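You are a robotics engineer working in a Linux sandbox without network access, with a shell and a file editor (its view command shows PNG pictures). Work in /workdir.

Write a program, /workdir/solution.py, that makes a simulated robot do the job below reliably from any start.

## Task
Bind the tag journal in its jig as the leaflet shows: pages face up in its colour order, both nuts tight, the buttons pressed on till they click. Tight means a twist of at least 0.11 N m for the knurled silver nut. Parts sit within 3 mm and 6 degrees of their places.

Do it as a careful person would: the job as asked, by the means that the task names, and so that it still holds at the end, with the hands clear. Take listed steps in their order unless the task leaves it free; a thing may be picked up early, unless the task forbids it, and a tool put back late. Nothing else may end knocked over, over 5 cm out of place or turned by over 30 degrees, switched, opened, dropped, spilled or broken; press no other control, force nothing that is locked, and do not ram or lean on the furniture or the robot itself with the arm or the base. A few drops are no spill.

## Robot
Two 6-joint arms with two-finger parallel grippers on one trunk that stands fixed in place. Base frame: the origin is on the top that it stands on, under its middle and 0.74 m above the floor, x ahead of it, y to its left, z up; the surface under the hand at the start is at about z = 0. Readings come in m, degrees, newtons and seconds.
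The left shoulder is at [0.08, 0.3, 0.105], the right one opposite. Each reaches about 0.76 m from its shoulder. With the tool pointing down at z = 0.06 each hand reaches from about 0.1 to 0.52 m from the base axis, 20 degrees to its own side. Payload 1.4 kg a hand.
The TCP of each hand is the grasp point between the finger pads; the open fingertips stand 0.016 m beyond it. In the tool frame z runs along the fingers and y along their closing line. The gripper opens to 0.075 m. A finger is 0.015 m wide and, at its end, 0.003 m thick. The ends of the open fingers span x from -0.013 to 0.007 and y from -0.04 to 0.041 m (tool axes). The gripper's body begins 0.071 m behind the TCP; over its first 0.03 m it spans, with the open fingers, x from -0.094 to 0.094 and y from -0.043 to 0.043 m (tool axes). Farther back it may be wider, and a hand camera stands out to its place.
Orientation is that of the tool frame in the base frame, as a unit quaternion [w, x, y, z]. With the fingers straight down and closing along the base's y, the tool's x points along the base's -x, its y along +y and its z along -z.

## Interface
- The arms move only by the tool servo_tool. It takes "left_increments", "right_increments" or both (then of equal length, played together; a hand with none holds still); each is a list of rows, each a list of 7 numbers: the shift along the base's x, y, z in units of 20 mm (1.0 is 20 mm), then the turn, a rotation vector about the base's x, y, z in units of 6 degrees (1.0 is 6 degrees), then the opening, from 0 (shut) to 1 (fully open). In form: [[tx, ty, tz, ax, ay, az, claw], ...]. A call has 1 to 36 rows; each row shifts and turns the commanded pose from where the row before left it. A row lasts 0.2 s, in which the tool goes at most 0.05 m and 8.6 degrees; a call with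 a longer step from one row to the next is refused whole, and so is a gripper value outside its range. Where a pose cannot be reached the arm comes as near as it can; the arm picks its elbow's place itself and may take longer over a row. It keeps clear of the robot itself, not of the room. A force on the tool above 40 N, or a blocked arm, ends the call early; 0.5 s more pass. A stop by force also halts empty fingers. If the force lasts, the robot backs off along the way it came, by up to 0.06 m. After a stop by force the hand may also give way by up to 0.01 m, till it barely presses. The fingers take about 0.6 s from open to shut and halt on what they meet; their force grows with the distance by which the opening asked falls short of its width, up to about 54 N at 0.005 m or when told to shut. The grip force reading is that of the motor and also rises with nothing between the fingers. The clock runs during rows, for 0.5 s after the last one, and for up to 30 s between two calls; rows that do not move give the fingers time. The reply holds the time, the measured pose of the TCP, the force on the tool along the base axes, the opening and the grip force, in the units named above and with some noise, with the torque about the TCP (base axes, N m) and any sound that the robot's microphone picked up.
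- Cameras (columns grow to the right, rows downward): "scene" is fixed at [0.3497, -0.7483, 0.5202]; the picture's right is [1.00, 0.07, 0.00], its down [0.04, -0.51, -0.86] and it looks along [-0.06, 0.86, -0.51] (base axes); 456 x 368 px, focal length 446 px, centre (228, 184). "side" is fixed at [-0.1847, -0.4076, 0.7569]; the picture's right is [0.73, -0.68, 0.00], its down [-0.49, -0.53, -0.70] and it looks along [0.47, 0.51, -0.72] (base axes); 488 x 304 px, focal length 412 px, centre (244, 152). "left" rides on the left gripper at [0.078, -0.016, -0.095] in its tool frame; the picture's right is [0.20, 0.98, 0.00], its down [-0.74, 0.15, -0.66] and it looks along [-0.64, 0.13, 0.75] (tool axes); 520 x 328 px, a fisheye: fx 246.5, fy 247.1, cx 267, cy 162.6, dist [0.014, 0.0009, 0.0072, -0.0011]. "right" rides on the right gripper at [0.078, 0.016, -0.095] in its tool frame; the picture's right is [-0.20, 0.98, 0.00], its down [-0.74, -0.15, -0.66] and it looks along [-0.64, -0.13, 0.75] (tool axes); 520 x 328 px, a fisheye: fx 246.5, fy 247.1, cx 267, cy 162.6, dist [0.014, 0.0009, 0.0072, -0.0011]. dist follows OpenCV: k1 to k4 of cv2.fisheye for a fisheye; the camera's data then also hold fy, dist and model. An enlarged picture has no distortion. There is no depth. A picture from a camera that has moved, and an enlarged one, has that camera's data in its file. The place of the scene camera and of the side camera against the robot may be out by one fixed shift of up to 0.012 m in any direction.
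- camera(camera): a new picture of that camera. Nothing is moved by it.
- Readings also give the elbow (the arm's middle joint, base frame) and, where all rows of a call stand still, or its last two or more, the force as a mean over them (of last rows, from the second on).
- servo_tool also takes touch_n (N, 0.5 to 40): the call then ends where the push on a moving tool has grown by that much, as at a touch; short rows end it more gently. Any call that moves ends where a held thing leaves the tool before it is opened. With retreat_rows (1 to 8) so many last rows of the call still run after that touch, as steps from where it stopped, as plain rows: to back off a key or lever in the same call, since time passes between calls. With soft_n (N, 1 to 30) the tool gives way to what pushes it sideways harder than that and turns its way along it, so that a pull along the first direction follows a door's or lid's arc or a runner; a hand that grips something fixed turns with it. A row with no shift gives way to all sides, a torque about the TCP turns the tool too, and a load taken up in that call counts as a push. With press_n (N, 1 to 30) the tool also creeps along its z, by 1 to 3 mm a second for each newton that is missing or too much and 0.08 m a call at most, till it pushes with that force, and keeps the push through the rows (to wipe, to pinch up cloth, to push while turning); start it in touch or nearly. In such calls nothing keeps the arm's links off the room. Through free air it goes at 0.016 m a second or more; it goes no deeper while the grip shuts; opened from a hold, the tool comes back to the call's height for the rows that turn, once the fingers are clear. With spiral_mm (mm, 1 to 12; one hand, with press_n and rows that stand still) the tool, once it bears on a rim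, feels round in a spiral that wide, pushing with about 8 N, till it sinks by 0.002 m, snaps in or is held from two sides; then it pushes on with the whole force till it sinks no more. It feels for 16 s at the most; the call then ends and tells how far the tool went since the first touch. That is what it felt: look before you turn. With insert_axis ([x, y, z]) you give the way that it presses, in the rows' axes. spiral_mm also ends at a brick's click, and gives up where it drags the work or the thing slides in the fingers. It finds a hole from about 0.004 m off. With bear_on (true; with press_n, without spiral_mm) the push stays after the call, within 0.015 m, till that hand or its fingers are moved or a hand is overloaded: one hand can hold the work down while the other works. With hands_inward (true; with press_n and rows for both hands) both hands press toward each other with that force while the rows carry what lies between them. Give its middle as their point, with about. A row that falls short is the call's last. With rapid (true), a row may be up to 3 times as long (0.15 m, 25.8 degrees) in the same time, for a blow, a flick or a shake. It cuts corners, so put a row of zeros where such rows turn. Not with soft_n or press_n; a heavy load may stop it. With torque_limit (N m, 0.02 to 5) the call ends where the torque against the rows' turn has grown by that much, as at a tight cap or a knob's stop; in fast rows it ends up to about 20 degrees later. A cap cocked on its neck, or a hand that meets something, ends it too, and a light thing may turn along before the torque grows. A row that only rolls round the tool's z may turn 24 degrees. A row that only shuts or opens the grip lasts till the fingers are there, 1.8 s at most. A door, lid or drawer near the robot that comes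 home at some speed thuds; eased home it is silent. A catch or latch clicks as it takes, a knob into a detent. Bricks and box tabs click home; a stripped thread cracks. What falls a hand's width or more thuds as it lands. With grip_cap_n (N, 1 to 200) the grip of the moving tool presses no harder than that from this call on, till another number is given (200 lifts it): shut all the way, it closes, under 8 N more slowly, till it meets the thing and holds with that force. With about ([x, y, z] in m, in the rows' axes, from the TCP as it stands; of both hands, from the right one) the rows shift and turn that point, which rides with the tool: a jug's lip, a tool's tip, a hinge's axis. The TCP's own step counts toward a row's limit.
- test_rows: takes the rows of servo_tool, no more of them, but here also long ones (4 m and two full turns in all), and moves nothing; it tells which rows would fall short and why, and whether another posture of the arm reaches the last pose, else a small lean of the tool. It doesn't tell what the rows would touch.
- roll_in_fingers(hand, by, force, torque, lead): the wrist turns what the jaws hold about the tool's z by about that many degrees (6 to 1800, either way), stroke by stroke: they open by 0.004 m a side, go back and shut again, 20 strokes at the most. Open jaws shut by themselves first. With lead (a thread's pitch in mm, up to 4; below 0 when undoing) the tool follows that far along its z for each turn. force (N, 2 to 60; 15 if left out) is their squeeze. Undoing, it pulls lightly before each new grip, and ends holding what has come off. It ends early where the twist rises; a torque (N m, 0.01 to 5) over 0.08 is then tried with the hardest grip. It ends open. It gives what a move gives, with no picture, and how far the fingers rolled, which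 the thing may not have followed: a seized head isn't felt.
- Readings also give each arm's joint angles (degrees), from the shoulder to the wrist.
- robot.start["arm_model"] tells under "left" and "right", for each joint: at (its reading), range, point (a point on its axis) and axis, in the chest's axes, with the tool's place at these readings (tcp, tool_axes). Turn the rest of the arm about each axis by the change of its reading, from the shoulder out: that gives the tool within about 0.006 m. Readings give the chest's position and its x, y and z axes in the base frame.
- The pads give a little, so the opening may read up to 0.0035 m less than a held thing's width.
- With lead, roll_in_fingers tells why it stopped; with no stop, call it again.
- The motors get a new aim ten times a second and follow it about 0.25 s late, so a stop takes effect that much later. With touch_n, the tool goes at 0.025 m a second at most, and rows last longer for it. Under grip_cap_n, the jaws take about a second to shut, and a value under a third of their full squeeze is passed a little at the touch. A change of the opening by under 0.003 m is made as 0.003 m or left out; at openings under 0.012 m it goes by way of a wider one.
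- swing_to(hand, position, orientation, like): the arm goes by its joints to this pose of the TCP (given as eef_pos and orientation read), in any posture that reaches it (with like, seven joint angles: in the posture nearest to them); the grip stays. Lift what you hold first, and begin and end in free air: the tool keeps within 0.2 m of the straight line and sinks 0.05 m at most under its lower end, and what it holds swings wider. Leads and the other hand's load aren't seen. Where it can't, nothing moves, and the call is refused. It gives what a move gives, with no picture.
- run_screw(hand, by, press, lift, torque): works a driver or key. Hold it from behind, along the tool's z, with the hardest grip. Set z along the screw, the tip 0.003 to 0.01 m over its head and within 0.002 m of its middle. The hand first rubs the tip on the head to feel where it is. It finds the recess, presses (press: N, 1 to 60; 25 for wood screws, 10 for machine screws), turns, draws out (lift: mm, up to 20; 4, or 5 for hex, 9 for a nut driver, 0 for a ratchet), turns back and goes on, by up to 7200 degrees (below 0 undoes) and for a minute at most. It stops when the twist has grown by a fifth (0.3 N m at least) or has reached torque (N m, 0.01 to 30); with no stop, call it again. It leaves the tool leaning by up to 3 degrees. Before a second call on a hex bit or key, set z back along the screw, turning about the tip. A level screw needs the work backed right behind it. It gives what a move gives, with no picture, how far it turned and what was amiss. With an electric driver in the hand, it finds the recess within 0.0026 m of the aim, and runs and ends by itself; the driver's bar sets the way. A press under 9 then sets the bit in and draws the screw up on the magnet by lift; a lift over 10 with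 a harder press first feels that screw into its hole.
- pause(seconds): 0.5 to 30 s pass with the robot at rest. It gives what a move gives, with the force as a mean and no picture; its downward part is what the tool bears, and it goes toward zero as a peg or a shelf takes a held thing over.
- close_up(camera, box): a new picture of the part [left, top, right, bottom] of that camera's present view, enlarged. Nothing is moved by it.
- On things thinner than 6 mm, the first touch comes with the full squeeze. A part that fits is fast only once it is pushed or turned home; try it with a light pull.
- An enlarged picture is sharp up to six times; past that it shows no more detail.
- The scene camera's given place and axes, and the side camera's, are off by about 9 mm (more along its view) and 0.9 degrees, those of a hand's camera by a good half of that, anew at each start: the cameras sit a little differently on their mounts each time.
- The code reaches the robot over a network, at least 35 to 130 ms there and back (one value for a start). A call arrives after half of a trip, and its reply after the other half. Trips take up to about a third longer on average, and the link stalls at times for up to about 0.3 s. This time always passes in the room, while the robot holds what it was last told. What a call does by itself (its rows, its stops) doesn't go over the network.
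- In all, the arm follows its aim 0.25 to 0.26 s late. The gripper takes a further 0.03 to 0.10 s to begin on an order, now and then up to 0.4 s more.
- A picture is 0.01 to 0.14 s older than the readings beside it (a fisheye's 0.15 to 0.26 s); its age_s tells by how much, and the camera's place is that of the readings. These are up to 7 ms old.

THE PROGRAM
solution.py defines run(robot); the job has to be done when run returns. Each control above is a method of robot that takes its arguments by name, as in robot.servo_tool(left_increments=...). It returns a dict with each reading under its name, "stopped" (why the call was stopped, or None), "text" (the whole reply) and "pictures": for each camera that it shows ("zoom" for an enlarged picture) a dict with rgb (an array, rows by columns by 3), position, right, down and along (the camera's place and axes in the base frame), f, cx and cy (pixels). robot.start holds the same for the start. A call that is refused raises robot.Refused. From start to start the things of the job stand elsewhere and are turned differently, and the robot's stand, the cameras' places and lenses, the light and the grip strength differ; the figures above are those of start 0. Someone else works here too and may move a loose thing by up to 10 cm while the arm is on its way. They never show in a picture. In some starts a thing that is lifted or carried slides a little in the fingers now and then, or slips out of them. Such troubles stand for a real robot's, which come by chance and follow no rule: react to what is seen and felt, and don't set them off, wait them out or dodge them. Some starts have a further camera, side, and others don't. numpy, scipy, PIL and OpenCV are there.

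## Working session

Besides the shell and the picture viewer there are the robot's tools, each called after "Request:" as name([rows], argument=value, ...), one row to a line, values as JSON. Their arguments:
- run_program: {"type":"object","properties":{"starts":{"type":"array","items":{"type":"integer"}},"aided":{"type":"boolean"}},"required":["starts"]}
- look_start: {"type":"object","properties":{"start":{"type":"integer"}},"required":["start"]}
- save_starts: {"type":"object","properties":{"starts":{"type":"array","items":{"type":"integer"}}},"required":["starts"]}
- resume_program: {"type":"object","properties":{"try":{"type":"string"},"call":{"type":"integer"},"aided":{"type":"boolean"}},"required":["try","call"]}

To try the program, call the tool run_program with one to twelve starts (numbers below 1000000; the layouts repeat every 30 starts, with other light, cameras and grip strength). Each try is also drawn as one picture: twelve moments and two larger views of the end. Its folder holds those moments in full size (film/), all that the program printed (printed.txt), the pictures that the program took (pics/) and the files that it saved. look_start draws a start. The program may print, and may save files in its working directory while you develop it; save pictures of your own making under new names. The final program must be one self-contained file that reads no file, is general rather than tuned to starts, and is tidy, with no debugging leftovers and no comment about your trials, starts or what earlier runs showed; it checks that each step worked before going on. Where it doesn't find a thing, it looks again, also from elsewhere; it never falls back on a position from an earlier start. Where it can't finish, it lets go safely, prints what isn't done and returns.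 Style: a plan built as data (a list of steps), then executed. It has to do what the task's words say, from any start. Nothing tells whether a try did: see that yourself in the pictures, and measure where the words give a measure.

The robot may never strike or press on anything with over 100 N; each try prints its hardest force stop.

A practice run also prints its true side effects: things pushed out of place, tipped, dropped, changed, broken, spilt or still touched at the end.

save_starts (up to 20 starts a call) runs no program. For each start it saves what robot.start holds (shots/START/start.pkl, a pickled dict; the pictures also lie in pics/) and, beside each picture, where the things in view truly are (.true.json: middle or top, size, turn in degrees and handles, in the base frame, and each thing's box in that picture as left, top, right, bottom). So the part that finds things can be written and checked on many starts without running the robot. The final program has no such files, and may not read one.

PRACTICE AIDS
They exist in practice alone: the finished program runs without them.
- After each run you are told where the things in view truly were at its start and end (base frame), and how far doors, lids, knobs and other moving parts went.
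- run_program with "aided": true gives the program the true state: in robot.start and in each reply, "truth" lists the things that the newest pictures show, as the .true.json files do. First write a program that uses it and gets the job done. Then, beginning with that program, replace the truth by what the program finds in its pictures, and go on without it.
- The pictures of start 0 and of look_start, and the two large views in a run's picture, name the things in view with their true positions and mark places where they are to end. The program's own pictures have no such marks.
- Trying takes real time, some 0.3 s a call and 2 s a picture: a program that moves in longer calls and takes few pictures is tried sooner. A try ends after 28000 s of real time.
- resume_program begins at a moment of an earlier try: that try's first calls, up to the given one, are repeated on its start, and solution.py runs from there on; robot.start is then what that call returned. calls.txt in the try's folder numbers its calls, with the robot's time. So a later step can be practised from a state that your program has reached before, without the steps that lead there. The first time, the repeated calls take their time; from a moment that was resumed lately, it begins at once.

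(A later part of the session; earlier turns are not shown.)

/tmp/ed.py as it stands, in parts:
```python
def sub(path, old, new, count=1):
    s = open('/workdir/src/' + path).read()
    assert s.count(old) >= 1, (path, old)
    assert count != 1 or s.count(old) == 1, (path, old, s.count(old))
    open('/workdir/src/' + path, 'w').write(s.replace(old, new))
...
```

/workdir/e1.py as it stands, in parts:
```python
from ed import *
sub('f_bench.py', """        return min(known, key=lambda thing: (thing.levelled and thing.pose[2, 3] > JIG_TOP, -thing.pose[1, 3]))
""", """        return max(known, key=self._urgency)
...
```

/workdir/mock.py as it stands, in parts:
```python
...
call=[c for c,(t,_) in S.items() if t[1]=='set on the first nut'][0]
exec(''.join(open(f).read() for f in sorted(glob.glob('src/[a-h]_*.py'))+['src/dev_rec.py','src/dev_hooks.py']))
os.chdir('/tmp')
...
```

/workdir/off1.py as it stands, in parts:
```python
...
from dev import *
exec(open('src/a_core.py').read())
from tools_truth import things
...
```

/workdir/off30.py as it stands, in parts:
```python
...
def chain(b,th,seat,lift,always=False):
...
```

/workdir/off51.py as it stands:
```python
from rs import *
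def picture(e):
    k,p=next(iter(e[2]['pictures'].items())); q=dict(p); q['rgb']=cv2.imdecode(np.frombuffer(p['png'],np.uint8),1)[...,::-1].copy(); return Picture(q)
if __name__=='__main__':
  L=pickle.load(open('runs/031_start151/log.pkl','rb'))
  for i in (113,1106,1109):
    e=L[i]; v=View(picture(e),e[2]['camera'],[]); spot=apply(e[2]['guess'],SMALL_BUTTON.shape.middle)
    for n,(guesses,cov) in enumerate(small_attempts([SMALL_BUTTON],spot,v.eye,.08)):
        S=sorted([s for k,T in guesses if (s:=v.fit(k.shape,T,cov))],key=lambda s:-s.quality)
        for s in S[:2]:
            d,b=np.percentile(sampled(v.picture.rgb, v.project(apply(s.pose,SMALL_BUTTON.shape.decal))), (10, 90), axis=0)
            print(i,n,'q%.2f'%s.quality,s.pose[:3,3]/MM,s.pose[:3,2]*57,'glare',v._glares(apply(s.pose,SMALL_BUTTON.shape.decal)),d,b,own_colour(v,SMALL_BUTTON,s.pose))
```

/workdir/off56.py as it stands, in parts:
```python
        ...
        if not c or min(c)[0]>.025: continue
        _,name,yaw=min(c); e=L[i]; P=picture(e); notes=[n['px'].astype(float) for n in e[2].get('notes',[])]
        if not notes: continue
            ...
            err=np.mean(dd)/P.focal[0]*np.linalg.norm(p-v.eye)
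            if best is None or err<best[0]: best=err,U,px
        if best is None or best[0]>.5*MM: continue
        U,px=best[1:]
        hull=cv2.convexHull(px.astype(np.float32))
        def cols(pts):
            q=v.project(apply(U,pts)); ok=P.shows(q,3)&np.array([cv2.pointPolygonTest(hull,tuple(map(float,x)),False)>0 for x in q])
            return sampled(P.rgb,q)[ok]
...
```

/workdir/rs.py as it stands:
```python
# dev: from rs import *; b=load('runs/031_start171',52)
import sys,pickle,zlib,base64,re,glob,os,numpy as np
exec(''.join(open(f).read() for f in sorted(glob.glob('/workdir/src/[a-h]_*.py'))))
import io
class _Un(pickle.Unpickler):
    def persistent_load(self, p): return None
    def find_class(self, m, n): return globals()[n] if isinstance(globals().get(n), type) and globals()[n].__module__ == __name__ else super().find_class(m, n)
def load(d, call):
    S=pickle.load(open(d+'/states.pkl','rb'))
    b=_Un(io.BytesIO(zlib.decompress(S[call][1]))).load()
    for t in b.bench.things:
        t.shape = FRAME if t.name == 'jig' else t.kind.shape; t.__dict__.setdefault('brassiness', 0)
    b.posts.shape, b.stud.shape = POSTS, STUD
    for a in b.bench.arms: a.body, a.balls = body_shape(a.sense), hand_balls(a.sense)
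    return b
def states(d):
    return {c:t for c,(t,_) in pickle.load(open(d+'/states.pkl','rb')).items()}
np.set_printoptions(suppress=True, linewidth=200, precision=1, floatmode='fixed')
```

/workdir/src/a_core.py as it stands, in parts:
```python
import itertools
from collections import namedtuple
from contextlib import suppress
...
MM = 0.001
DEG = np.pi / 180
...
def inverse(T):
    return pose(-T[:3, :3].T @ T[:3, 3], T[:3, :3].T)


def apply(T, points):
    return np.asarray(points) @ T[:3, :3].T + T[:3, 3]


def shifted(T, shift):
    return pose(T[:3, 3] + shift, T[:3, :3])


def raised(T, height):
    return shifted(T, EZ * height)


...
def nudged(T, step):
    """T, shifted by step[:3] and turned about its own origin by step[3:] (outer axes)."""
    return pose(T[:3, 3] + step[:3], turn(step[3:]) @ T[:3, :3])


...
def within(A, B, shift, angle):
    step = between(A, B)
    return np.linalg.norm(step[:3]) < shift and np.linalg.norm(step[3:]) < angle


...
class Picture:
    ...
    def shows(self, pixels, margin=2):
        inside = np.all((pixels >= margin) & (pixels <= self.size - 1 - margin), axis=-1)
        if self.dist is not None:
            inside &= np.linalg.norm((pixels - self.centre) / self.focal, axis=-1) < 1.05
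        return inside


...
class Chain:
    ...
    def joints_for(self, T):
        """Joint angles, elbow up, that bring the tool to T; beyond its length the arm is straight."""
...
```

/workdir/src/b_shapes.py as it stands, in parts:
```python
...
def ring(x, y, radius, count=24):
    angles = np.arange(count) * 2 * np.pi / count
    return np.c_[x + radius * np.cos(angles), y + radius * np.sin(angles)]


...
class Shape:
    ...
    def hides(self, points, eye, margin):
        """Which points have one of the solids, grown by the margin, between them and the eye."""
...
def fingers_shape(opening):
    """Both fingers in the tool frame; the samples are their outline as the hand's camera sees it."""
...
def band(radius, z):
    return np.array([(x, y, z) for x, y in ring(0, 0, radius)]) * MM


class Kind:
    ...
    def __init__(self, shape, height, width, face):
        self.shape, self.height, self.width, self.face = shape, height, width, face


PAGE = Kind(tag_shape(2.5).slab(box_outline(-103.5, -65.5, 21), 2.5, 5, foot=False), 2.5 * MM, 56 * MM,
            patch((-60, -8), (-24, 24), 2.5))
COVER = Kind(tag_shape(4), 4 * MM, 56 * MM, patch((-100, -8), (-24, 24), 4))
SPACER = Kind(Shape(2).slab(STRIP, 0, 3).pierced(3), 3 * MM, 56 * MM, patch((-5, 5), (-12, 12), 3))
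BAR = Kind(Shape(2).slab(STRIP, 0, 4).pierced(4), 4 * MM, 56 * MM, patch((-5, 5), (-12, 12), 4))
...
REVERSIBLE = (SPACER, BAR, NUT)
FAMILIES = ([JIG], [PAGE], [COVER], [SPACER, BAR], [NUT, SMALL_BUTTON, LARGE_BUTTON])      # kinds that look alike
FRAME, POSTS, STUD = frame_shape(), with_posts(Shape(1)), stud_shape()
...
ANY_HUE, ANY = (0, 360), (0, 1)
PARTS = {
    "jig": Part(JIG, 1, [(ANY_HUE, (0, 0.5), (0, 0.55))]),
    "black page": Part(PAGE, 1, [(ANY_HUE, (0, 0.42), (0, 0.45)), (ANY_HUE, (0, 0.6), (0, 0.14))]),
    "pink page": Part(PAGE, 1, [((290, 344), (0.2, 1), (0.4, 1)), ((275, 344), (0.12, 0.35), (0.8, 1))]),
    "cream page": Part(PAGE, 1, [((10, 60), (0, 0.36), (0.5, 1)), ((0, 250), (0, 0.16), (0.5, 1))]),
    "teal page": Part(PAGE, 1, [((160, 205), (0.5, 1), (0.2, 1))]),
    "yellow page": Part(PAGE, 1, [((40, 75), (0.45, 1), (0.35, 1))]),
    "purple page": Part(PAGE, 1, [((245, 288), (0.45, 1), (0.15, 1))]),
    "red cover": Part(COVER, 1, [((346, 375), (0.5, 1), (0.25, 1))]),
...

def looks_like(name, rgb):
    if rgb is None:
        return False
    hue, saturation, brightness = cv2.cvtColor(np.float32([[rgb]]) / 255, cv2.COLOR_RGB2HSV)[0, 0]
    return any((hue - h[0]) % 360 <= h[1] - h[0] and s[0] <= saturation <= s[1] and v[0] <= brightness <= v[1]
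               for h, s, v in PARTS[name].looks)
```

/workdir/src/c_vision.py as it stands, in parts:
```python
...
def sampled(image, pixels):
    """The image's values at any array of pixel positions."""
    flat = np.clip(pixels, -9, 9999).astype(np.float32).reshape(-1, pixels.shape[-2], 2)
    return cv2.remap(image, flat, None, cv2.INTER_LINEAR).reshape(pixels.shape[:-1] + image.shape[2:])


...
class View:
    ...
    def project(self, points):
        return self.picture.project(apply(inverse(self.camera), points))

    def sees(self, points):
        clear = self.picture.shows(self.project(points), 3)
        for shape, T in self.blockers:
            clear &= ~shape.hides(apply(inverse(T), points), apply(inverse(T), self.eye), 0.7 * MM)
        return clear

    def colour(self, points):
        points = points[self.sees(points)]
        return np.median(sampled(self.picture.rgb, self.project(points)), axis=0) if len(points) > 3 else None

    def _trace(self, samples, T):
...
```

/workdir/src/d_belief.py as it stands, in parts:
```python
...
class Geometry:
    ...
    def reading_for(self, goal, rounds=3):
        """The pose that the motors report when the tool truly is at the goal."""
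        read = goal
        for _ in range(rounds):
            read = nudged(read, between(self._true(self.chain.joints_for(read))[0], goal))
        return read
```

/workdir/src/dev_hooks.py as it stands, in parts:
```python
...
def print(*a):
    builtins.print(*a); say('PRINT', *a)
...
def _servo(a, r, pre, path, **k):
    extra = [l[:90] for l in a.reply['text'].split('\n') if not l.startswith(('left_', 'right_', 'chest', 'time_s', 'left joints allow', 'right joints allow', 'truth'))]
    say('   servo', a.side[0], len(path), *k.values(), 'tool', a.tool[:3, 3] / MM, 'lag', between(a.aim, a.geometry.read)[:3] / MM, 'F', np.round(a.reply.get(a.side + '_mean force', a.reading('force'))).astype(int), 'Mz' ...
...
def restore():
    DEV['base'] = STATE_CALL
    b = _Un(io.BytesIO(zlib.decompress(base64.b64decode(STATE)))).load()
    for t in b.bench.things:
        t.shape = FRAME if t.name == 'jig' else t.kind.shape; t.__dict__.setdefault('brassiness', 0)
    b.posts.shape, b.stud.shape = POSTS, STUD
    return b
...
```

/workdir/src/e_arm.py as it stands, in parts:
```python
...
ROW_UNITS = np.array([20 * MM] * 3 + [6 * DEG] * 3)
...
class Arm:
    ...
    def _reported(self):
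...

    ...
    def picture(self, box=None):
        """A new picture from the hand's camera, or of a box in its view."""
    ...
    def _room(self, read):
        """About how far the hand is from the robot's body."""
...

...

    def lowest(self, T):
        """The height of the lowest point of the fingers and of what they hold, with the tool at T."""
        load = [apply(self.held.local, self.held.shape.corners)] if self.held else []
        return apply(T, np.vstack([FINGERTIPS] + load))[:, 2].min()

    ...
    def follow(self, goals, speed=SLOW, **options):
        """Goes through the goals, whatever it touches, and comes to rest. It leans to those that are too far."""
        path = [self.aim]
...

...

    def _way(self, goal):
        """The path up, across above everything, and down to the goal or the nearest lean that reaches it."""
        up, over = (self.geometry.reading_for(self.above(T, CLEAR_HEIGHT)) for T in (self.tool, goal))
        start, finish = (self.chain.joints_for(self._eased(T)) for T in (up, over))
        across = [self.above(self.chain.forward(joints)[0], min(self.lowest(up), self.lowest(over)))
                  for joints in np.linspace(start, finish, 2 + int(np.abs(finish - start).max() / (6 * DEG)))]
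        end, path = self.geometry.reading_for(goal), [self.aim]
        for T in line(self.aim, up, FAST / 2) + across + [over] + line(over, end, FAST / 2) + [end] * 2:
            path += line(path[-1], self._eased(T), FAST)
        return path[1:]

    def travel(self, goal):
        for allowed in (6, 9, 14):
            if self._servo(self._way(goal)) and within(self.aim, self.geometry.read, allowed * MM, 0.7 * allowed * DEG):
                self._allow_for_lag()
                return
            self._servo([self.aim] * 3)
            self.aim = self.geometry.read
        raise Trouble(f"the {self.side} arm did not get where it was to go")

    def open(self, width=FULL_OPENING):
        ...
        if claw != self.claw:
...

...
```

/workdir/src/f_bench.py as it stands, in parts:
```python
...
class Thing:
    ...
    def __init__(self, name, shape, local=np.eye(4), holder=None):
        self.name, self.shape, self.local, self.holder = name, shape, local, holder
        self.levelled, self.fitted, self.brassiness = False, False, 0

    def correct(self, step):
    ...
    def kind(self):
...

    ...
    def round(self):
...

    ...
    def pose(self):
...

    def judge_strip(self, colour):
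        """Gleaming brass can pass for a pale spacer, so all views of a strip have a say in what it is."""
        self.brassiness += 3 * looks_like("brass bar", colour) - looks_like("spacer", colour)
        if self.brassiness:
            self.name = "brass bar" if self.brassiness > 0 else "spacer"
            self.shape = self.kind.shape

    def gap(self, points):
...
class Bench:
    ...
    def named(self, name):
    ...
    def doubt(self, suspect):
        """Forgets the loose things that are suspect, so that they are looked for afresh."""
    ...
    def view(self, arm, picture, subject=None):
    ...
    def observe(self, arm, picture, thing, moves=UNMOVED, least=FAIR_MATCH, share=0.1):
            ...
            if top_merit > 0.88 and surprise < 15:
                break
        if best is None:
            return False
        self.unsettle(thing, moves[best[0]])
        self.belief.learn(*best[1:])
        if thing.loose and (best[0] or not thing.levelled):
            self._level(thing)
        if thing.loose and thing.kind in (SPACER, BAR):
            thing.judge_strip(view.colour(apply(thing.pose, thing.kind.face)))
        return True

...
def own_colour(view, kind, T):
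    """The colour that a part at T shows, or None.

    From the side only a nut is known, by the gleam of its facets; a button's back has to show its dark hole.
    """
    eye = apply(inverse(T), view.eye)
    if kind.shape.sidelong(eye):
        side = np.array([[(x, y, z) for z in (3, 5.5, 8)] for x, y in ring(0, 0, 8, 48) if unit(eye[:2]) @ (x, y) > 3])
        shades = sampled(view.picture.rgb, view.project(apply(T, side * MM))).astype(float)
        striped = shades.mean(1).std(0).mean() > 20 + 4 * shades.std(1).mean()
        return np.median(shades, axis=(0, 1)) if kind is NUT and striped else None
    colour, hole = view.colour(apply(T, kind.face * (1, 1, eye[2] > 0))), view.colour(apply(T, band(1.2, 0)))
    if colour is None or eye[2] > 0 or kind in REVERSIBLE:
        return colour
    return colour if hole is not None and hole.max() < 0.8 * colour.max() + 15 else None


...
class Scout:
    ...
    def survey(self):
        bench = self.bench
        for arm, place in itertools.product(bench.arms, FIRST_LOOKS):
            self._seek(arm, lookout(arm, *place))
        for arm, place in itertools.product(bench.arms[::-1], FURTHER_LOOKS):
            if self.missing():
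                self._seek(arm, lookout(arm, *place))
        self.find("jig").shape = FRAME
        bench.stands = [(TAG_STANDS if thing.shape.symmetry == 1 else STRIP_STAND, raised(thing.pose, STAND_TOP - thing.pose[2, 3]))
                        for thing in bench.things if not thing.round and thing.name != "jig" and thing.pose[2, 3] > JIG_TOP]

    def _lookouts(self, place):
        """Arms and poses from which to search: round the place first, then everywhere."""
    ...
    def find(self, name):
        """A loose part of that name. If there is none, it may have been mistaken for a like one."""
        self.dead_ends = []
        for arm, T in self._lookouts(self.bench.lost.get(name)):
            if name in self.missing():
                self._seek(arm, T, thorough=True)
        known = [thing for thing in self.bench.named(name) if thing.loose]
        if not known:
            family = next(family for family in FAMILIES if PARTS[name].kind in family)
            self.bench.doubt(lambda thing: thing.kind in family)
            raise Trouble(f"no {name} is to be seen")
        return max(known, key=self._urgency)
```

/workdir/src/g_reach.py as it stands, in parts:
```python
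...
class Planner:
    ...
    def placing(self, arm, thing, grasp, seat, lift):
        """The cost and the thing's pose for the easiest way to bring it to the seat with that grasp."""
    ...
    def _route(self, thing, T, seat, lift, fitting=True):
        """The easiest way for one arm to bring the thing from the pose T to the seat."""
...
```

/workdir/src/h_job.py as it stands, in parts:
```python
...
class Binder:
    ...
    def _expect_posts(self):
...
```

```bash
cd /workdir && cat runs/02[79]_*/printed.txt runs/03[0-4]_*/printed.txt | grep ': ' | grep -v '^Not done\|Error' | sed 's/.*: //' | sed -E 's/(black|pink|cream|teal|yellow|purple) page/page/' | sort | uniq -c | sort -rn | head -30
```

```text
     16 the left arm did not get where it was to go
     14 the page slipped out of the fingers
      8 no arm can bring the page from where it lies
      7 no arm can bring the nut from where it lies
      6 the right arm did not get where it was to go
      6 the fingers did not close on the nut
      5 the spacer is not seen in its place
      4 the page does not sit in the fingers as it should
      4 the fingers did not close on the page
      4 the brass bar slipped out of the fingers
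      4 r = f(self, *a, **k)
      3 no page is to be seen
      3 no brass bar is to be seen
      2 the spacer slipped out of the fingers
      2 the page is not seen in its place
      2 no teal button is to be seen
      2 body(rec)
      1 the spacer does not sit in the fingers as it should
      1 the red cover sticks on the posts
      1 the red cover slipped out of the fingers
      1 the page sticks on the posts
      1 the nut slipped out of the fingers
      1 the nut does not sit in the fingers as it should
      1 the hand did not get to the page
      1 the cream button does not go on
      1 the brass bar sticks on the posts
      1 no arm can bring the brass bar from where it lies
```

```bash
cd /workdir && python - <<'E'
s=open('off56.py').read()
if 'fits_by' not in s:
    s=s.replace("        _,name,yaw=min(c);","        if m[4] not in min(c)[1] and not (d.endswith('198') and m[4]=='cream'): continue  # fits_by\n        _,name,yaw=min(c);")
    s=s.replace("if best is None or err<best[0]: best=err,U,px","err+=.02*np.linalg.norm(U[:3,3]-T[:3,3])\n            if best is None or err<best[0]: best=err,U,px").replace("best[0]>.5*MM","best[0]>.9*MM")
    s=s.replace("ok=P.shows(q,3)&","ok=~F.hides(apply(inverse(tool),apply(U,pts)),apply(inverse(tool),v.eye),2.5*MM)&P.shows(q,3)&")
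    s=s.replace("        hull=cv2","        side='left' if m[3]=='l' else 'right'; R=next(x[2] for x in L[i::-1] if side+'_opening' in x[2]); F=fingers_shape(R[side+'_opening']); tool=pose(R[side+'_eef_pos'],Rotation.from_quat(np.roll(R[side+'_orientation'],-1)).as_matrix())\n        hull=cv2")
    open('off56.py','w').write(s)
E
(OMP_NUM_THREADS=1 python off56.py 0 > /tmp/o56_0.txt 2>&1 &) ; OMP_NUM_THREADS=1 python off56.py 1 | tail -n 1; sleep 8; tail -n 1 /tmp/o56_0.txt
cat > off58.py <<'E'
from rs import *
import collections
D=pickle.load(open('pagecols0.pkl','rb'))+pickle.load(open('pagecols1.pkl','rb'))
def hsv(c): return cv2.cvtColor(np.float32([[c]])/255,cv2.COLOR_RGB2HSV)[0,0]
def rich(f,share):
    f=f.astype(float); ch=np.ptp(f,axis=1); return np.median(f[ch>=np.percentile(ch,100-share)],axis=0)
for share in (100,50,30):
    print('share',share)
    G=collections.defaultdict(list)
    for d,i,k,name,f,c in D:
        if len(f)>20: G[name].append(hsv(rich(f,share)))
    for name,H in sorted(G.items()):
        H=np.array(H); q=(0,.5,2,50,98,99.5,100)
        print('  ',name[:6],len(H),'h',np.percentile(H[:,0],q).round().astype(int).tolist(),'s',(np.percentile(H[:,1],q)*100).astype(int).tolist(),'v',(100*np.percentile(H[:,2],q)).astype(int).tolist())
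E
python off58.py
```

```text
runs/034_start199 1638
runs/034_start200 1747
share 100
   black  478 h [0, 0, 0, 210, 300, 318, 330] s [0, 0, 0, 9, 32, 37, 47] v [1, 1, 2, 11, 21, 22, 31]
   cream  512 h [12, 29, 31, 48, 127, 174, 353] s [0, 0, 1, 12, 29, 32, 35] v [25, 31, 37, 86, 99, 99, 100]
   pink t 585 h [289, 297, 301, 326, 336, 338, 339] s [7, 14, 18, 51, 72, 75, 77] v [29, 50, 61, 96, 99, 99, 100]
   purple 498 h [253, 254, 256, 267, 277, 278, 279] s [61, 66, 67, 75, 82, 82, 84] v [9, 12, 14, 51, 81, 89, 93]
   teal t 494 h [171, 173, 175, 183, 190, 190, 191] s [74, 79, 81, 85, 90, 91, 92] v [11, 12, 15, 52, 86, 93, 97]
   yellow 789 h [45, 46, 48, 54, 61, 62, 65] s [18, 29, 45, 90, 96, 96, 97] v [24, 38, 44, 91, 99, 100, 100]
share 50
   black  478 h [0, 0, 0, 210, 314, 330, 340] s [0, 0, 0, 12, 33, 40, 44] v [1, 2, 2, 11, 23, 28, 35]
   cream  512 h [15, 29, 32, 46, 125, 173, 177] s [0, 1, 3, 13, 29, 31, 33] v [31, 36, 43, 85, 99, 99, 100]
   pink t 585 h [297, 302, 308, 327, 336, 337, 339] s [12, 20, 26, 54, 70, 74, 77] v [37, 58, 72, 96, 99, 100, 100]
   purple 498 h [252, 253, 256, 267, 277, 278, 279] s [65, 66, 67, 76, 82, 83, 84] v [12, 14, 16, 53, 82, 92, 94]
   teal t 494 h [173, 174, 176, 183, 190, 191, 192] s [78, 80, 81, 86, 90, 91, 92] v [15, 16, 19, 59, 88, 96, 98]
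   yellow 789 h [46, 47, 48, 55, 60, 62, 63] s [28, 40, 56, 90, 96, 97, 97] v [30, 47, 55, 94, 99, 100, 100]
share 30
   black  478 h [0, 0, 0, 210, 300, 330, 330] s [0, 0, 0, 12, 33, 40, 45] v [1, 2, 3, 12, 29, 32, 34]
   cream  512 h [19, 28, 32, 46, 139, 174, 177] s [3, 3, 4, 14, 29, 30, 33] v [33, 38, 44, 84, 99, 99, 100]
   pink t 585 h [306, 308, 311, 328, 336, 337, 338] s [17, 23, 30, 56, 68, 72, 75] v [39, 67, 74, 95, 99, 100, 100]
   purple 498 h [253, 254, 256, 267, 276, 278, 278] s [65, 66, 68, 76, 81, 82, 85] v [13, 17, 20, 56, 86, 93, 94]
   teal t 494 h [173, 174, 176, 183, 190, 191, 192] s [77, 79, 82, 86, 90, 91, 92] v [16, 18, 21, 61, 89, 97, 99]
   yellow 789 h [46, 48, 49, 55, 60, 62, 62] s [39, 47, 62, 91, 96, 96, 97] v [33, 54, 61, 94, 99, 100, 100]
```

```bash
cd /workdir && cat > off59.py <<'E'
from rs import *
import collections
D=pickle.load(open('pagecols0.pkl','rb'))+pickle.load(open('pagecols1.pkl','rb'))
def hsv(c): return cv2.cvtColor(np.float32([[c]])/255,cv2.COLOR_RGB2HSV)[0,0]
def rich(f,share=30):
    f=f.astype(float); ch=np.ptp(f,axis=1); return np.median(f[ch>=np.percentile(ch,100-share)],axis=0)
R=[(d,i,k,name,hsv(rich(f)),rich(f)) for d,i,k,name,f,c in D if len(f)>20]
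def show(title,l):
    print(title); print('  ',' '.join(f"({h[0]:.0f},{h[1]:.2f},{h[2]:.2f})" for *_,h,c in l))
if __name__=='__main__':
    show('cream sat',sorted([r for r in R if 'cream' in r[3] and r[4][1]>.17 and r[4][0]>50],key=lambda r:-r[4][1])[:25])
    show('cream sat2',sorted([r for r in R if 'cream' in r[3]],key=lambda r:-r[4][1])[:15])
    show('yellow pale',sorted([r for r in R if 'yellow' in r[3]],key=lambda r:r[4][1])[:15])
    show('black bright',sorted([r for r in R if 'black' in r[3]],key=lambda r:-r[4][2])[:15])
    show('cream dark',sorted([r for r in R if 'cream' in r[3]],key=lambda r:r[4][2])[:15])
    names=[n for n in PARTS if 'page' in n]; C=collections.Counter()
    for d,i,k,name,h,c in R:
        C[name.split()[0],tuple(n.split()[0] for n in names if looks_like(n,c))]+=1
    print(sorted(C.items()))
E
python off59.py; diff -r src old/src_034 && echo same
```

```text
cream sat
   (50,0.21,0.69) (52,0.20,0.71) (52,0.19,0.62) (51,0.19,0.44) (52,0.17,0.84) (58,0.17,0.66) (50,0.17,0.85)
cream sat2
   (42,0.33,0.55) (43,0.32,0.60) (43,0.30,0.78) (44,0.30,0.71) (43,0.30,0.47) (36,0.30,0.52) (41,0.30,0.63) (42,0.29,0.82) (41,0.29,0.63) (43,0.29,0.74) (37,0.29,0.82) (42,0.29,0.56) (41,0.29,0.48) (42,0.29,0.71) (48,0.28,0.51)
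yellow pale
   (59,0.40,0.99) (58,0.44,0.92) (58,0.44,0.95) (59,0.45,0.87) (58,0.48,0.88) (60,0.55,1.00) (58,0.55,0.96) (60,0.55,1.00) (58,0.57,0.99) (56,0.57,0.97) (60,0.59,0.89) (60,0.59,0.99) (60,0.59,0.99) (60,0.60,1.00) (60,0.61,0.99)
black bright
   (48,0.11,0.35) (214,0.18,0.34) (24,0.18,0.33) (223,0.18,0.32) (45,0.15,0.32) (223,0.16,0.31) (27,0.17,0.31) (212,0.28,0.30) (213,0.26,0.30) (222,0.17,0.30) (220,0.14,0.29) (219,0.20,0.29) (217,0.18,0.28) (212,0.28,0.27) (208,0.12,0.27)
cream dark
   (50,0.17,0.34) (47,0.28,0.34) (75,0.13,0.37) (42,0.23,0.39) (47,0.26,0.42) (43,0.25,0.43) (50,0.16,0.43) (51,0.19,0.44) (51,0.12,0.44) (68,0.11,0.44) (52,0.16,0.45) (48,0.23,0.45) (55,0.16,0.45) (60,0.16,0.46) (49,0.14,0.47)
[(('black', ()), 1), (('black', ('black',)), 477), (('cream', ()), 10), (('cream', ('black',)), 12), (('cream', ('cream',)), 490), (('pink', ()), 1), (('pink', ('pink',)), 584), (('purple', ()), 1), (('purple', ('purple',)), 497), (('teal', ()), 6), (('teal', ('teal',)), 488), (('yellow', ()), 5), (('yellow', ('yellow',)), 784)]
same
```

```bash
cd /workdir && cat ed.py && cat > e2.py <<'E'
from ed import *
def once(f, old, new):
    s=open('src/'+f).read()
    if new in s and (old not in s or old in new): return
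    sub(f, old, new)
# colours
once('b_shapes.py','[(ANY_HUE, (0, 0.42), (0, 0.45)), (ANY_HUE, (0, 0.6), (0, 0.14))]','[(ANY_HUE, (0, 0.45), (0, 0.4)), (ANY_HUE, (0, 0.6), (0, 0.12))]')
once('b_shapes.py','[((10, 60), (0, 0.36), (0.5, 1)), ((0, 250), (0, 0.16), (0.5, 1))]','[((10, 53), (0, 0.36), (0.5, 1)), ((0, 250), (0, 0.2), (0.5, 1))]')
once('b_shapes.py','[((160, 205), (0.5, 1), (0.2, 1))]','[((160, 205), (0.5, 1), (0.12, 1))]')
once('b_shapes.py','[((40, 75), (0.45, 1), (0.35, 1))]','[((40, 75), (0.45, 1), (0.3, 1)), ((55, 70), (0.28, 1), (0.8, 1))]')
once('b_shapes.py','[((245, 288), (0.45, 1), (0.15, 1))]','[((245, 288), (0.45, 1), (0.12, 1))]')
once('b_shapes.py','''

def looks_like(name, rgb):''','''DULL = ("black page", "cream page", "spacer")      # what other parts can pass for in glare or shade


def looks_like(name, rgb):''')
once('b_shapes.py','''        self.shape, self.height, self.width, self.face = shape, height, width, face
''','''        self.shape, self.height, self.width, self.face = shape, height, width, face

    @property
    def family(self):
        return next(family for family in FAMILIES if self in family)
''')
once('c_vision.py','''    def colour(self, points):
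        points = points[self.sees(points)]
        return np.median(sampled(self.picture.rgb, self.project(points)), axis=0) if len(points) > 3 else None
''','''    def colour(self, points, share=1.0):
        """The middling colour at that share of the points which is most vivid."""
        points = points[self.sees(points)]
        if len(points) < 4:
            return None
        colours = sampled(self.picture.rgb, self.project(points))
        chroma = np.ptp(colours, axis=1)
        return np.median(colours[chroma >= np.quantile(chroma, 1 - share)], axis=0)
''')
once('f_bench.py','''        self.levelled, self.fitted, self.brassiness = False, False, 0
''','''        self.levelled, self.fitted, self.votes = False, False, Counter({name: 0.5})
''')
once('f_bench.py','''    def judge_strip(self, colour):
        """Gleaming brass can pass for a pale spacer, so all views of a strip have a say in what it is."""
        self.brassiness += 3 * looks_like("brass bar", colour) - looks_like("spacer", colour)
        if self.brassiness:
            self.name = "brass bar" if self.brassiness > 0 else "spacer"
            self.shape = self.kind.shape
''','''    def judge(self, colour):
        """One view can deceive, so all views of a plate have a say in which of its family it is."""
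        self.votes.update({name: 1 if name in DULL else 3 for name, part in PARTS.items()
                           if part.kind in self.kind.family and looks_like(name, colour)})
        self.name = max(self.votes, key=self.votes.get)
        self.shape = self.kind.shape
''')
once('f_bench.py','''        if thing.loose and thing.kind in (SPACER, BAR):
            thing.judge_strip(view.colour(apply(thing.pose, thing.kind.face)))
''','''        if thing.loose and thing.kind in (PAGE, SPACER, BAR):
            thing.judge(own_colour(view, thing.kind, thing.pose))
''')
once('f_bench.py','''    colour, hole = view.colour(apply(T, kind.face * (1, 1, eye[2] > 0))), view.colour(apply(T, band(1.2, 0)))
    if colour is None or eye[2] > 0 or kind in REVERSIBLE:
        return colour
''','''    colour = view.colour(apply(T, kind.face * (1, 1, eye[2] > 0)), 0.3 if kind is PAGE else 1.0)
    if colour is None or eye[2] > 0 or kind in REVERSIBLE:
        return colour
    hole = view.colour(apply(T, band(1.2, 0)))
''')
once('f_bench.py','''            family = next(family for family in FAMILIES if PARTS[name].kind in family)
            self.bench.doubt(lambda thing: thing.kind in family)
''','''            self.bench.doubt(lambda thing: thing.kind in PARTS[name].kind.family)
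''')
once('f_bench.py','''        self.find("jig").shape = FRAME
        bench.stands''','''        self.find("jig").shape = FRAME
        for name in PARTS:
            if PARTS[name].kind is PAGE:
                self.find(name)
        bench.stands''')
once('a_core.py','from collections import namedtuple','from collections import Counter, namedtuple')
for f in ('src/dev_hooks.py','rs.py'):
    s=open(f).read().replace("t.__dict__.setdefault('brassiness', 0)","t.__dict__.setdefault('votes', Counter({t.name: 1.5}))"); open(f,'w').write(s)
# skirting the body
once('e_arm.py','''    def lowest(self, T):''','''    def _skirting(self, read, room):
        """The pose, shifted sideways till the hand leaves the robot's body that much room."""
        for _ in range(15):
            if self._room(read) < room:
                read = max((shifted(read, (x, y, 0)) for x, y in ring(0, 0, 6 * MM, 12)), key=self._room)
        return read

    def lowest(self, T):''')
once('e_arm.py','''    def _way(self, goal):''','''    def _way(self, goal, room=20 * MM):''')
once('e_arm.py','''        end, path = self.geometry.reading_for(goal), [self.aim]
''','''        across[1:-1] = [self._skirting(T, room) for T in across[1:-1]]
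        end, path = self.geometry.reading_for(goal), [self.aim]
''')
once('e_arm.py','''        for allowed in (6, 9, 14):
            if self._servo(self._way(goal)) and within(self.aim, self.geometry.read, allowed * MM, 0.7 * allowed * DEG):
''','''        for allowed, room in ((6, 20), (9, 35), (14, 55)):
            arrived = self._servo(self._way(goal, room * MM))
            if arrived and within(self.aim, self.geometry.read, allowed * MM, 0.7 * allowed * DEG):
''')
E
python e2.py && python e2.py && diff -r src old/src_034 | grep -c '^[<>]'; grep -n "DULL" -B3 -A3 src/b_shapes.py; cat src/d_belief.py | sed -n 55,130p
```

```text
def sub(path, old, new, count=1):
    s = open('/workdir/src/' + path).read()
    assert s.count(old) >= 1, (path, old)
    assert count != 1 or s.count(old) == 1, (path, old, s.count(old))
    open('/workdir/src/' + path, 'w').write(s.replace(old, new))
def cut(path, start, end, new):
    s = open('/workdir/src/' + path).read()
    i = s.index(start); j = s.index(end, i)
    open('/workdir/src/' + path, 'w').write(s[:i] + new + s[j:])
70
249-                                          (ANY_HUE, (0, 0.15), (0.6, 1))]),
250-    "cream button": Part(LARGE_BUTTON, 1, [(ANY_HUE, (0, 0.4), (0.5, 1))]),
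251-}
252:DULL = ("black page", "cream page", "spacer")      # what other parts can pass for in glare or shade
253-
254-
255-def looks_like(name, rgb):
        for owner, block in self.blocks.items():
            owner.correct(gain[block] @ residual)


def through(matrix, slopes):
    return [(owner, matrix @ slope) for owner, slope in slopes]


class Geometry:
    """Where an arm's tool and camera truly are, given the pose that its motors report."""

    OFFSET, PLAY, SAG, FOOT, MOUNT = (slice(6 * i, 6 * i + 6) for i in range(5))
    PLAY_SIZE = np.array([0.05, 0.07, 0.08, 0.12, 0.12, 0.12]) * DEG

    def __init__(self, chain, belief, read, camera):
        self.chain, self.belief = chain, belief
        self.offset, self.play = np.zeros(6), np.zeros(6)
        self.sag = np.array([0, 0.04, 0.1, 0.45, 0.3, 0]) * DEG
        self.foot = pose(chain.points[0])
        self.drawn_mount = self.mount = inverse(read) @ camera
        self.read, self.joints = read, chain.joints_for(read)
        lens = rotated(self.mount[:3, :3])
        belief.renew(self, block_diag(
            np.diag(np.array([0.7, 0.7, 1, 1.6, 1.8, 1.8]) * DEG) ** 2,
            np.diag(self.PLAY_SIZE) ** 2,
            np.diag(np.array([0, 0.1, 0.2, 0.4, 0.4, 0]) * DEG) ** 2,
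            spread(4 * MM, 0.7 * DEG),
            lens @ spread(np.array([3.5, 3.5, 7]) * MM, 0.4 * DEG) @ lens.T))

    def correct(self, step):
        self.offset += step[self.OFFSET]
        self.play += step[self.PLAY]
        self.sag += step[self.SAG]
        self.foot = nudged(self.foot, step[self.FOOT])
        self.mount = nudged(self.mount, step[self.MOUNT])

    def follow(self, read):
        """Takes a new reading. The farther the joints have gone, the less is known of their play."""
        joints = self.chain.joints_for(read)
        kept = np.ones(30)
        kept[self.PLAY] = np.exp(-np.linalg.norm(joints - self.joints) / (25 * DEG))
        self.play *= kept[self.PLAY]
        self.belief.renew(self, np.diag((1 - kept ** 2) * np.tile(self.PLAY_SIZE, 5) ** 2), kept)
        self.read, self.joints = read, joints

    def _true(self, joints):
        loads = self.chain.forward(joints)[2]
        T, slopes, _ = self.chain.forward(joints + self.offset + self.play + self.sag * loads)
        T = self.foot @ shifted(T, -self.chain.points[0])
        return T, np.hstack([slopes, slopes, slopes * loads, carried(T[:3, 3] - self.foot[:3, 3]), np.zeros((6, 6))])

    @property
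    def tool(self):
        return self._true(self.joints)[0]

    @property
    def camera(self):
        return self.tool @ self.mount

    def slopes(self, place):
        """Of the pose of something that the tool carries at this place."""
        tool, matrix = self._true(self.joints)
        return [(self, carried(place - tool[:3, 3]) @ matrix)]

    def camera_slopes(self, place):
        """Of the pose of something that is fixed to the camera at this place."""
        tool, matrix = self.tool, np.zeros((6, 30))
        matrix[:, self.MOUNT] = carried(place - (tool @ self.mount)[:3, 3]) @ rotated(tool[:3, :3])
        return self.slopes(place) + [(self, matrix)]

    def reading_for(self, goal, rounds=3):
        """The pose that the motors report when the tool truly is at the goal."""
        read = goal
        for _ in range(rounds):
            read = nudged(read, between(self._true(self.chain.joints_for(read))[0], goal))
        return read
```

```bash
cd /workdir && cat > off60.py <<'E'
from rs import *
b=load('runs/034_start197',589); B=b.bench; b._expect_posts()
seat=b.posts.pose@pose((0,.018,.044))
for nut in B.named('nut'):
    print('nut',nut.middle/MM)
    arms=list(B.arms)
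    for arm in arms:
        B.arms=[arm]; r=b.planner._route(nut,nut.pose,seat,.02); B.arms=arms
        if not r.arm: continue
        print(arm.side,round(r.cost,1),r.start[:3,2]*57,r.start[:2,0],'room',arm._room(r.start)/MM)
        grasp=inverse(nut.pose)@r.start; c,T=b.planner.placing(arm,nut,grasp,seat,.02); print('   placing',c,(T@grasp)[:2,0])
        arm.geometry.follow(arm.geometry.reading_for(raised(r.start,.028))); arm.aim=arm.geometry.read
        for room in (-1,.02):
            way=arm._way(raised(T@grasp,.02),room); print('   ',len(way),' '.join(f"{arm._room(T)/MM:.0f}" for T in way))
        print('   ',' '.join(f"({T[0,3]/MM:.0f},{T[1,3]/MM:.0f},{T[2,3]/MM:.0f})" for T in way))
E
python off60.py
```

```text
nut [ 199.8 -400.3   12.4]
right 11.2 [  1.6   0.2 -57.0] [0.1 1.0] room 58.11997217790511
   placing 6.200371327533221 [ 0.9 -0.4]
    61 53 53 53 53 53 55 57 60 62 65 67 64 60 57 53 50 47 44 42 43 43 44 44 44 46 49 53 57 62 68 74 81 88 95 102 110 118 126 134 142 150 160 165 170 176 181 186 191 197 201 201 193 185 175 166 156 147 147 147 147 147
    61 53 53 53 53 53 55 57 60 62 65 67 64 60 57 53 50 47 44 42 43 43 44 44 44 46 49 53 57 62 68 74 81 88 95 102 110 118 126 134 142 150 160 165 170 176 181 186 191 197 201 201 193 185 175 166 156 147 147 147 147 147
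    (194,-394,64) (194,-394,75) (194,-394,86) (194,-394,97) (194,-394,97) (197,-391,98) (200,-388,99) (203,-385,100) (206,-382,101) (209,-379,102) (212,-376,103) (215,-374,103) (218,-371,104) (221,-368,105) (224,-365,105) (227,-362,106) (230,-359,107) (234,-355,107) (237,-352,108) (241,-349,108) (244,-345,108) (248,-342,109) (252,-338,109) (255,-334,109) (259,-330,110) (263,-325,110) (267,-320,110) (271,-315,110) (275,-310,110) (279,-305,110) (283,-299,110) (287,-292,110) (291,-286,110) (295,-279,110) (298,-272,110) (302,-264,110) (305,-256,109) (308,-248,109) (311,-239,109) (314,-230,108) (316,-220,108) (318,-210,107) (320,-200,107) (320,-190,106) (321,-179,106) (321,-168,105) (321,-156,105) (320,-145,104) (319,-133,103) (317,-121,103) (315,-109,102) (311,-96,101) (308,-84,100) (303,-71,99) (298,-59,98) (292,-46,97) (286,-34,97) (286,-34,97) (286,-34,94) (286,-34,94) (286,-34,94)
nut [ 20.7 -98.9   5.9]
left 7.5 [ -0.1   0.0 -57.0] [-1.0 -0.1] room 6.419417738225974
   placing 3.714482863424465 [-0.6 -0.8]
    23 22 22 22 22 22 26 33 43 53 67 68 73 79 87 100 118 135 154 172 172 172 172 172
    23 22 22 22 22 22 26 33 43 53 67 68 73 79 87 100 118 135 154 172 172 172 172 172
    (4,-112,73) (4,-112,86) (4,-112,98) (4,-111,111) (4,-111,111) (26,-112,111) (47,-112,111) (68,-110,110) (89,-108,110) (110,-103,110) (131,-99,109) (151,-93,109) (171,-87,109) (190,-78,108) (209,-70,108) (226,-60,108) (244,-50,107) (261,-38,107) (277,-26,106) (277,-26,106) (277,-26,104) (277,-26,104) (277,-26,104)
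right 10.2 [ -0.1   0.0 -57.0] [1.0 0.1] room 6.422156774978118
   placing 6.2111889320875875 [ 0.9 -0.4]
    24 23 23 23 23 23 2 -3 -3 -3 0 13 26 41 56 73 89 103 109 128 147 147 147 147 147
    24 23 23 23 23 23 20 20 23 20 22 24 26 41 56 73 89 103 109 128 147 147 147 147 147
    (38,-117,62) (38,-117,74) (38,-117,87) (38,-117,100) (38,-117,100) (53,-116,104) (72,-114,105) (90,-111,107) (108,-96,108) (126,-82,108) (141,-62,109) (149,-39,109) (165,-35,108) (180,-31,107) (197,-29,106) (214,-27,105) (232,-28,103) (250,-28,101) (268,-31,99) (286,-34,97) (286,-34,97) (286,-34,94) (286,-34,94) (286,-34,94)
```

```bash
cd /workdir && cat > off61.py <<'E'
from rs import *
b=load('runs/034_start197',589); arm=b.bench.arms[0]
L=pickle.load(open('runs/034_start197/log.pkl','rb'))
for i,j in ((605,603),(607,606),(613,612)):
    arm.reply=L[j][2]; T=arm._reported(); print(i,[l for l in L[i][2]['text'].split('\n') if 'reach' in l or 'left_joint' in l])
    for n,row in enumerate(L[i][1]['left_increments']):
        T=nudged(T,np.array(row[:6])*ROW_UNITS)
        if i==605 or n<8: print('  ',n+1,T[:3,3]/MM,T[:2,0],T[:3,2]*57,round(arm._room(T)/MM),arm.chain.joints_for(T)/DEG)
E
python off61.py
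```

```text
605 ['left_joint angles: [84.9, 26.6, 0.0, 75.1, 75.1, 89.7, 47.8]', "left hand out of reach, approached as far as the arm can: row 16 (row 16: the arm would meet the robot's body; short by 0.002 m and 7.0 degrees)"]
   1 [   2.7 -112.1   66.6] [-1.0 -0.1] [ -0.7  -4.2 -56.8] 22 [91.7 27.4 84.1 64.2 89.4 95.6]
   2 [   2.9 -112.1   77.8] [-1.0 -0.1] [ -0.7  -4.2 -56.8] 22 [91.6 27.1 82.0 66.6 89.4 95.5]
   3 [   3.1 -112.0   89.1] [-1.0 -0.1] [ -0.7  -4.2 -56.8] 22 [91.6 26.9 79.7 69.1 89.4 95.5]
   4 [   3.3 -112.0  100.3] [-1.0 -0.1] [ -0.7  -4.2 -56.8] 22 [91.5 26.8 77.3 71.6 89.4 95.5]
   5 [   3.5 -111.9  111.5] [-1.0 -0.1] [ -0.8  -4.2 -56.8] 22 [91.5 26.9 74.7 74.2 89.3 95.4]
   6 [   3.5 -111.9  111.5] [-1.0 -0.1] [ -0.8  -4.2 -56.8] 22 [91.5 26.9 74.7 74.2 89.3 95.4]
   7 [   9.3 -107.4  111.1] [-1.0  0.0] [ -0.7  -4.2 -56.8] 19 [90.7 26.7 74.9 74.1 89.4 89.5]
   8 [  15.5 -102.8  110.7] [-1.0  0.1] [ -0.6  -4.2 -56.8] 17 [89.9 26.5 75.2 74.1 89.4 83.6]
   9 [ 21.9 -98.2 110.3] [-1.0  0.2] [ -0.6  -4.2 -56.8] 15 [89.0 26.4 75.4 74.0 89.4 77.7]
   10 [ 28.7 -93.6 109.9] [-1.0  0.3] [ -0.5  -4.2 -56.8] 17 [88.2 26.2 75.7 73.9 89.4 71.8]
   11 [ 35.8 -88.9 109.5] [-0.9  0.4] [ -0.4  -4.1 -56.8] 19 [87.4 26.1 75.9 73.9 89.4 65.8]
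   12 [ 43.2 -84.3 109.1] [-0.9  0.4] [ -0.3  -4.1 -56.8] 19 [86.6 25.9 76.2 73.8 89.4 59.9]
   13 [ 50.9 -79.8 108.7] [-0.9  0.5] [ -0.3  -4.1 -56.9] 4 [85.8 25.7 76.5 73.7 89.4 54.0]
   14 [ 58.9 -75.4 108.3] [-0.8  0.6] [ -0.2   1.9 -57.0] -1 [85.2 31.9 67.7 82.3 90.0 48.3]
   15 [ 60.5 -74.6 108.3] [-0.8  0.6] [  0.2  -5.3 -56.8] -17 [84.9 24.3 78.5 71.9 89.7 47.0]
   16 [ 62.2 -73.7 108.2] [-0.8  0.6] [  0.5 -12.4 -55.6] -27 [84.5 17.2 88.4 61.9 89.3 45.7]
   17 [ 63.8 -72.8 108.1] [-0.8  0.6] [  0.6 -19.2 -53.7] -25 [84.1 10.7 97.7 51.9 88.6 44.4]
   18 [ 65.4 -72.0 108.1] [-0.8  0.6] [  0.5 -25.8 -50.8] -15 [ 83.5   4.6 106.6  42.0  87.6  43.1]
   19 [ 67.1 -71.1 108.0] [-0.7  0.6] [  0.4 -32.0 -47.2] -3 [ 82.7  -1.0 115.1  32.0  86.3  41.8]
   20 [ 75.5 -67.0 107.7] [-0.7  0.6] [  0.9 -26.8 -50.3] -3 [ 82.3   3.3 108.1  40.7  87.3  35.9]
   21 [ 79.8 -65.0 107.6] [-0.6  0.7] [  0.9 -23.3 -52.0] -3 [ 82.1   6.5 103.2  46.3  87.7  32.9]
   22 [ 84.2 -63.0 107.6] [-0.6  0.7] [  1.0 -19.6 -53.5] -4 [81.9  9.8 98.4 51.8 88.3 30.0]
   23 [ 88.6 -61.1 107.6] [-0.6  0.8] [  0.7 -14.8 -55.0] -3 [81.7 14.3 92.1 58.6 88.6 27.1]
   24 [ 93.0 -59.2 107.6] [-0.5  0.8] [  0.6 -10.0 -56.1] -2 [81.5 18.9 85.7 65.3 89.1 24.3]
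   25 [102.0 -55.7 107.6] [-0.5  0.9] [  0.2  -4.1 -56.9] 9 [80.8 24.7 77.9 73.4 89.5 18.4]
   26 [111.1 -52.3 107.6] [-0.4  0.9] [  0.2  -4.0 -56.9] 26 [80.0 24.5 78.1 73.3 89.5 12.5]
   27 [120.3 -49.2 107.6] [-0.3  1.0] [  0.3  -4.0 -56.9] 43 [79.2 24.3 78.3 73.3 89.5  6.6]
   28 [129.6 -46.4 107.6] [-0.2  1.0] [  0.3  -4.0 -56.9] 55 [78.4 24.2 78.6 73.2 89.5  0.7]
   29 [138.9 -43.8 107.6] [-0.1  1.0] [  0.4  -4.0 -56.9] 60 [77.5 24.0 78.8 73.1 89.5 -5.3]
   30 [148.2 -41.5 107.6] [-0.0  1.0] [  0.5  -4.0 -56.9] 68 [ 76.7  23.8  79.1  73.1  89.5 -11.2]
   31 [157.5 -39.5 107.6] [0.1 1.0] [  0.5  -4.0 -56.9] 76 [ 75.9  23.6  79.4  73.0  89.5 -17.1]
   32 [166.7 -37.7 107.6] [0.1 1.0] [  0.6  -4.0 -56.9] 84 [ 75.1  23.5  79.6  72.9  89.5 -23.0]
   33 [175.8 -36.2 107.5] [0.2 1.0] [  0.6  -4.0 -56.9] 88 [ 74.2  23.3  79.9  72.8  89.5 -29.0]
   34 [184.8 -34.9 107.5] [0.3 0.9] [  0.7  -4.0 -56.9] 93 [ 73.4  23.1  80.2  72.7  89.5 -34.9]
   35 [193.7 -34.0 107.5] [0.4 0.9] [  0.8  -3.9 -56.9] 94 [ 72.6  22.9  80.5  72.6  89.5 -40.8]
   36 [202.4 -33.2 107.5] [0.5 0.9] [  0.8  -3.9 -56.9] 102 [ 71.7  22.7  80.8  72.5  89.5 -46.7]
607 ['left_joint angles: [85.0, 26.3, 0.0, 75.2, 75.2, 90.0, 47.1]', "left hand out of reach, approached as far as the arm can: row 3 (row 3: the arm would meet the robot's body; short by 0.001 m and 3.0 degrees)"]
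   1 [ 59.9 -75.6 109.7] [-0.8  0.6] [ -0.0   0.7 -57.0] -4 [85.1 30.8 68.9 81.0 90.1 48.0]
   2 [ 59.9 -75.6 109.7] [-0.8  0.6] [ -0.0   0.7 -57.0] -4 [85.1 30.8 68.9 81.0 90.1 48.0]
   3 [ 61.6 -74.7 109.7] [-0.8  0.6] [  0.4  -6.0 -56.7] -19 [84.8 23.6 79.1 71.2 89.8 46.7]
   4 [ 63.2 -73.9 109.8] [-0.8  0.6] [  0.6 -12.8 -55.6] -28 [84.4 16.9 88.5 61.7 89.4 45.4]
   5 [ 64.9 -73.0 109.8] [-0.8  0.6] [  0.8 -19.3 -53.6] -26 [84.0 10.6 97.4 52.3 88.8 44.1]
   6 [ 66.5 -72.2 109.8] [-0.8  0.6] [  0.8 -25.5 -51.0] -16 [ 83.4   4.8 105.8  42.8  87.9  42.8]
   7 [ 68.1 -71.3 109.8] [-0.7  0.6] [  0.7 -31.4 -47.6] -4 [ 82.8  -0.6 113.9  33.3  86.7  41.6]
   8 [ 76.6 -67.2 109.8] [-0.7  0.6] [  1.2 -26.4 -50.5] -4 [ 82.4   3.6 107.0  41.8  87.6  35.7]
613 ['left_joint angles: [85.1, 27.1, 0.0, 74.1, 76.4, 90.8, 45.6]', "left hand out of reach, approached as far as the arm can: row 1 (row 1: the arm would meet the robot's body; short by 0.0 m and 7.0 degrees)"]
   1 [ 62.9 -72.7 109.7] [-0.8  0.6] [  1.0  -9.1 -56.3] -26 [84.8 20.2 83.8 66.7 90.2 45.5]
   2 [ 62.9 -72.7 109.7] [-0.8  0.6] [  1.0 -15.7 -54.8] -27 [84.5 13.8 92.9 57.3 89.6 45.3]
   3 [ 62.9 -72.7 109.7] [-0.8  0.6] [  1.1 -22.1 -52.5] -20 [ 84.2   7.8 101.5  48.0  88.9  45.2]
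   4 [ 62.9 -72.7 109.7] [-0.8  0.5] [  1.1 -28.2 -49.5] -11 [ 83.9   2.2 109.7  38.5  88.1  45.2]
   5 [ 62.9 -72.7 109.7] [-0.8  0.5] [  1.2 -33.8 -45.9] -3 [ 83.6  -2.9 117.8  28.8  87.4  45.3]
   6 [ 62.9 -72.7 109.7] [-0.8  0.5] [  1.2 -33.8 -45.9] -3 [ 83.6  -2.9 117.8  28.8  87.4  45.3]
   7 [ 71.1 -66.0 109.6] [-0.7  0.6] [  1.6 -32.6 -46.7] 5 [ 82.8  -2.7 116.5  31.4  87.5  39.3]
   8 [ 79.3 -59.2 109.7] [-0.6  0.6] [  2.0 -31.4 -47.5] 15 [ 82.0  -2.6 115.3  33.9  87.6  33.4]
```

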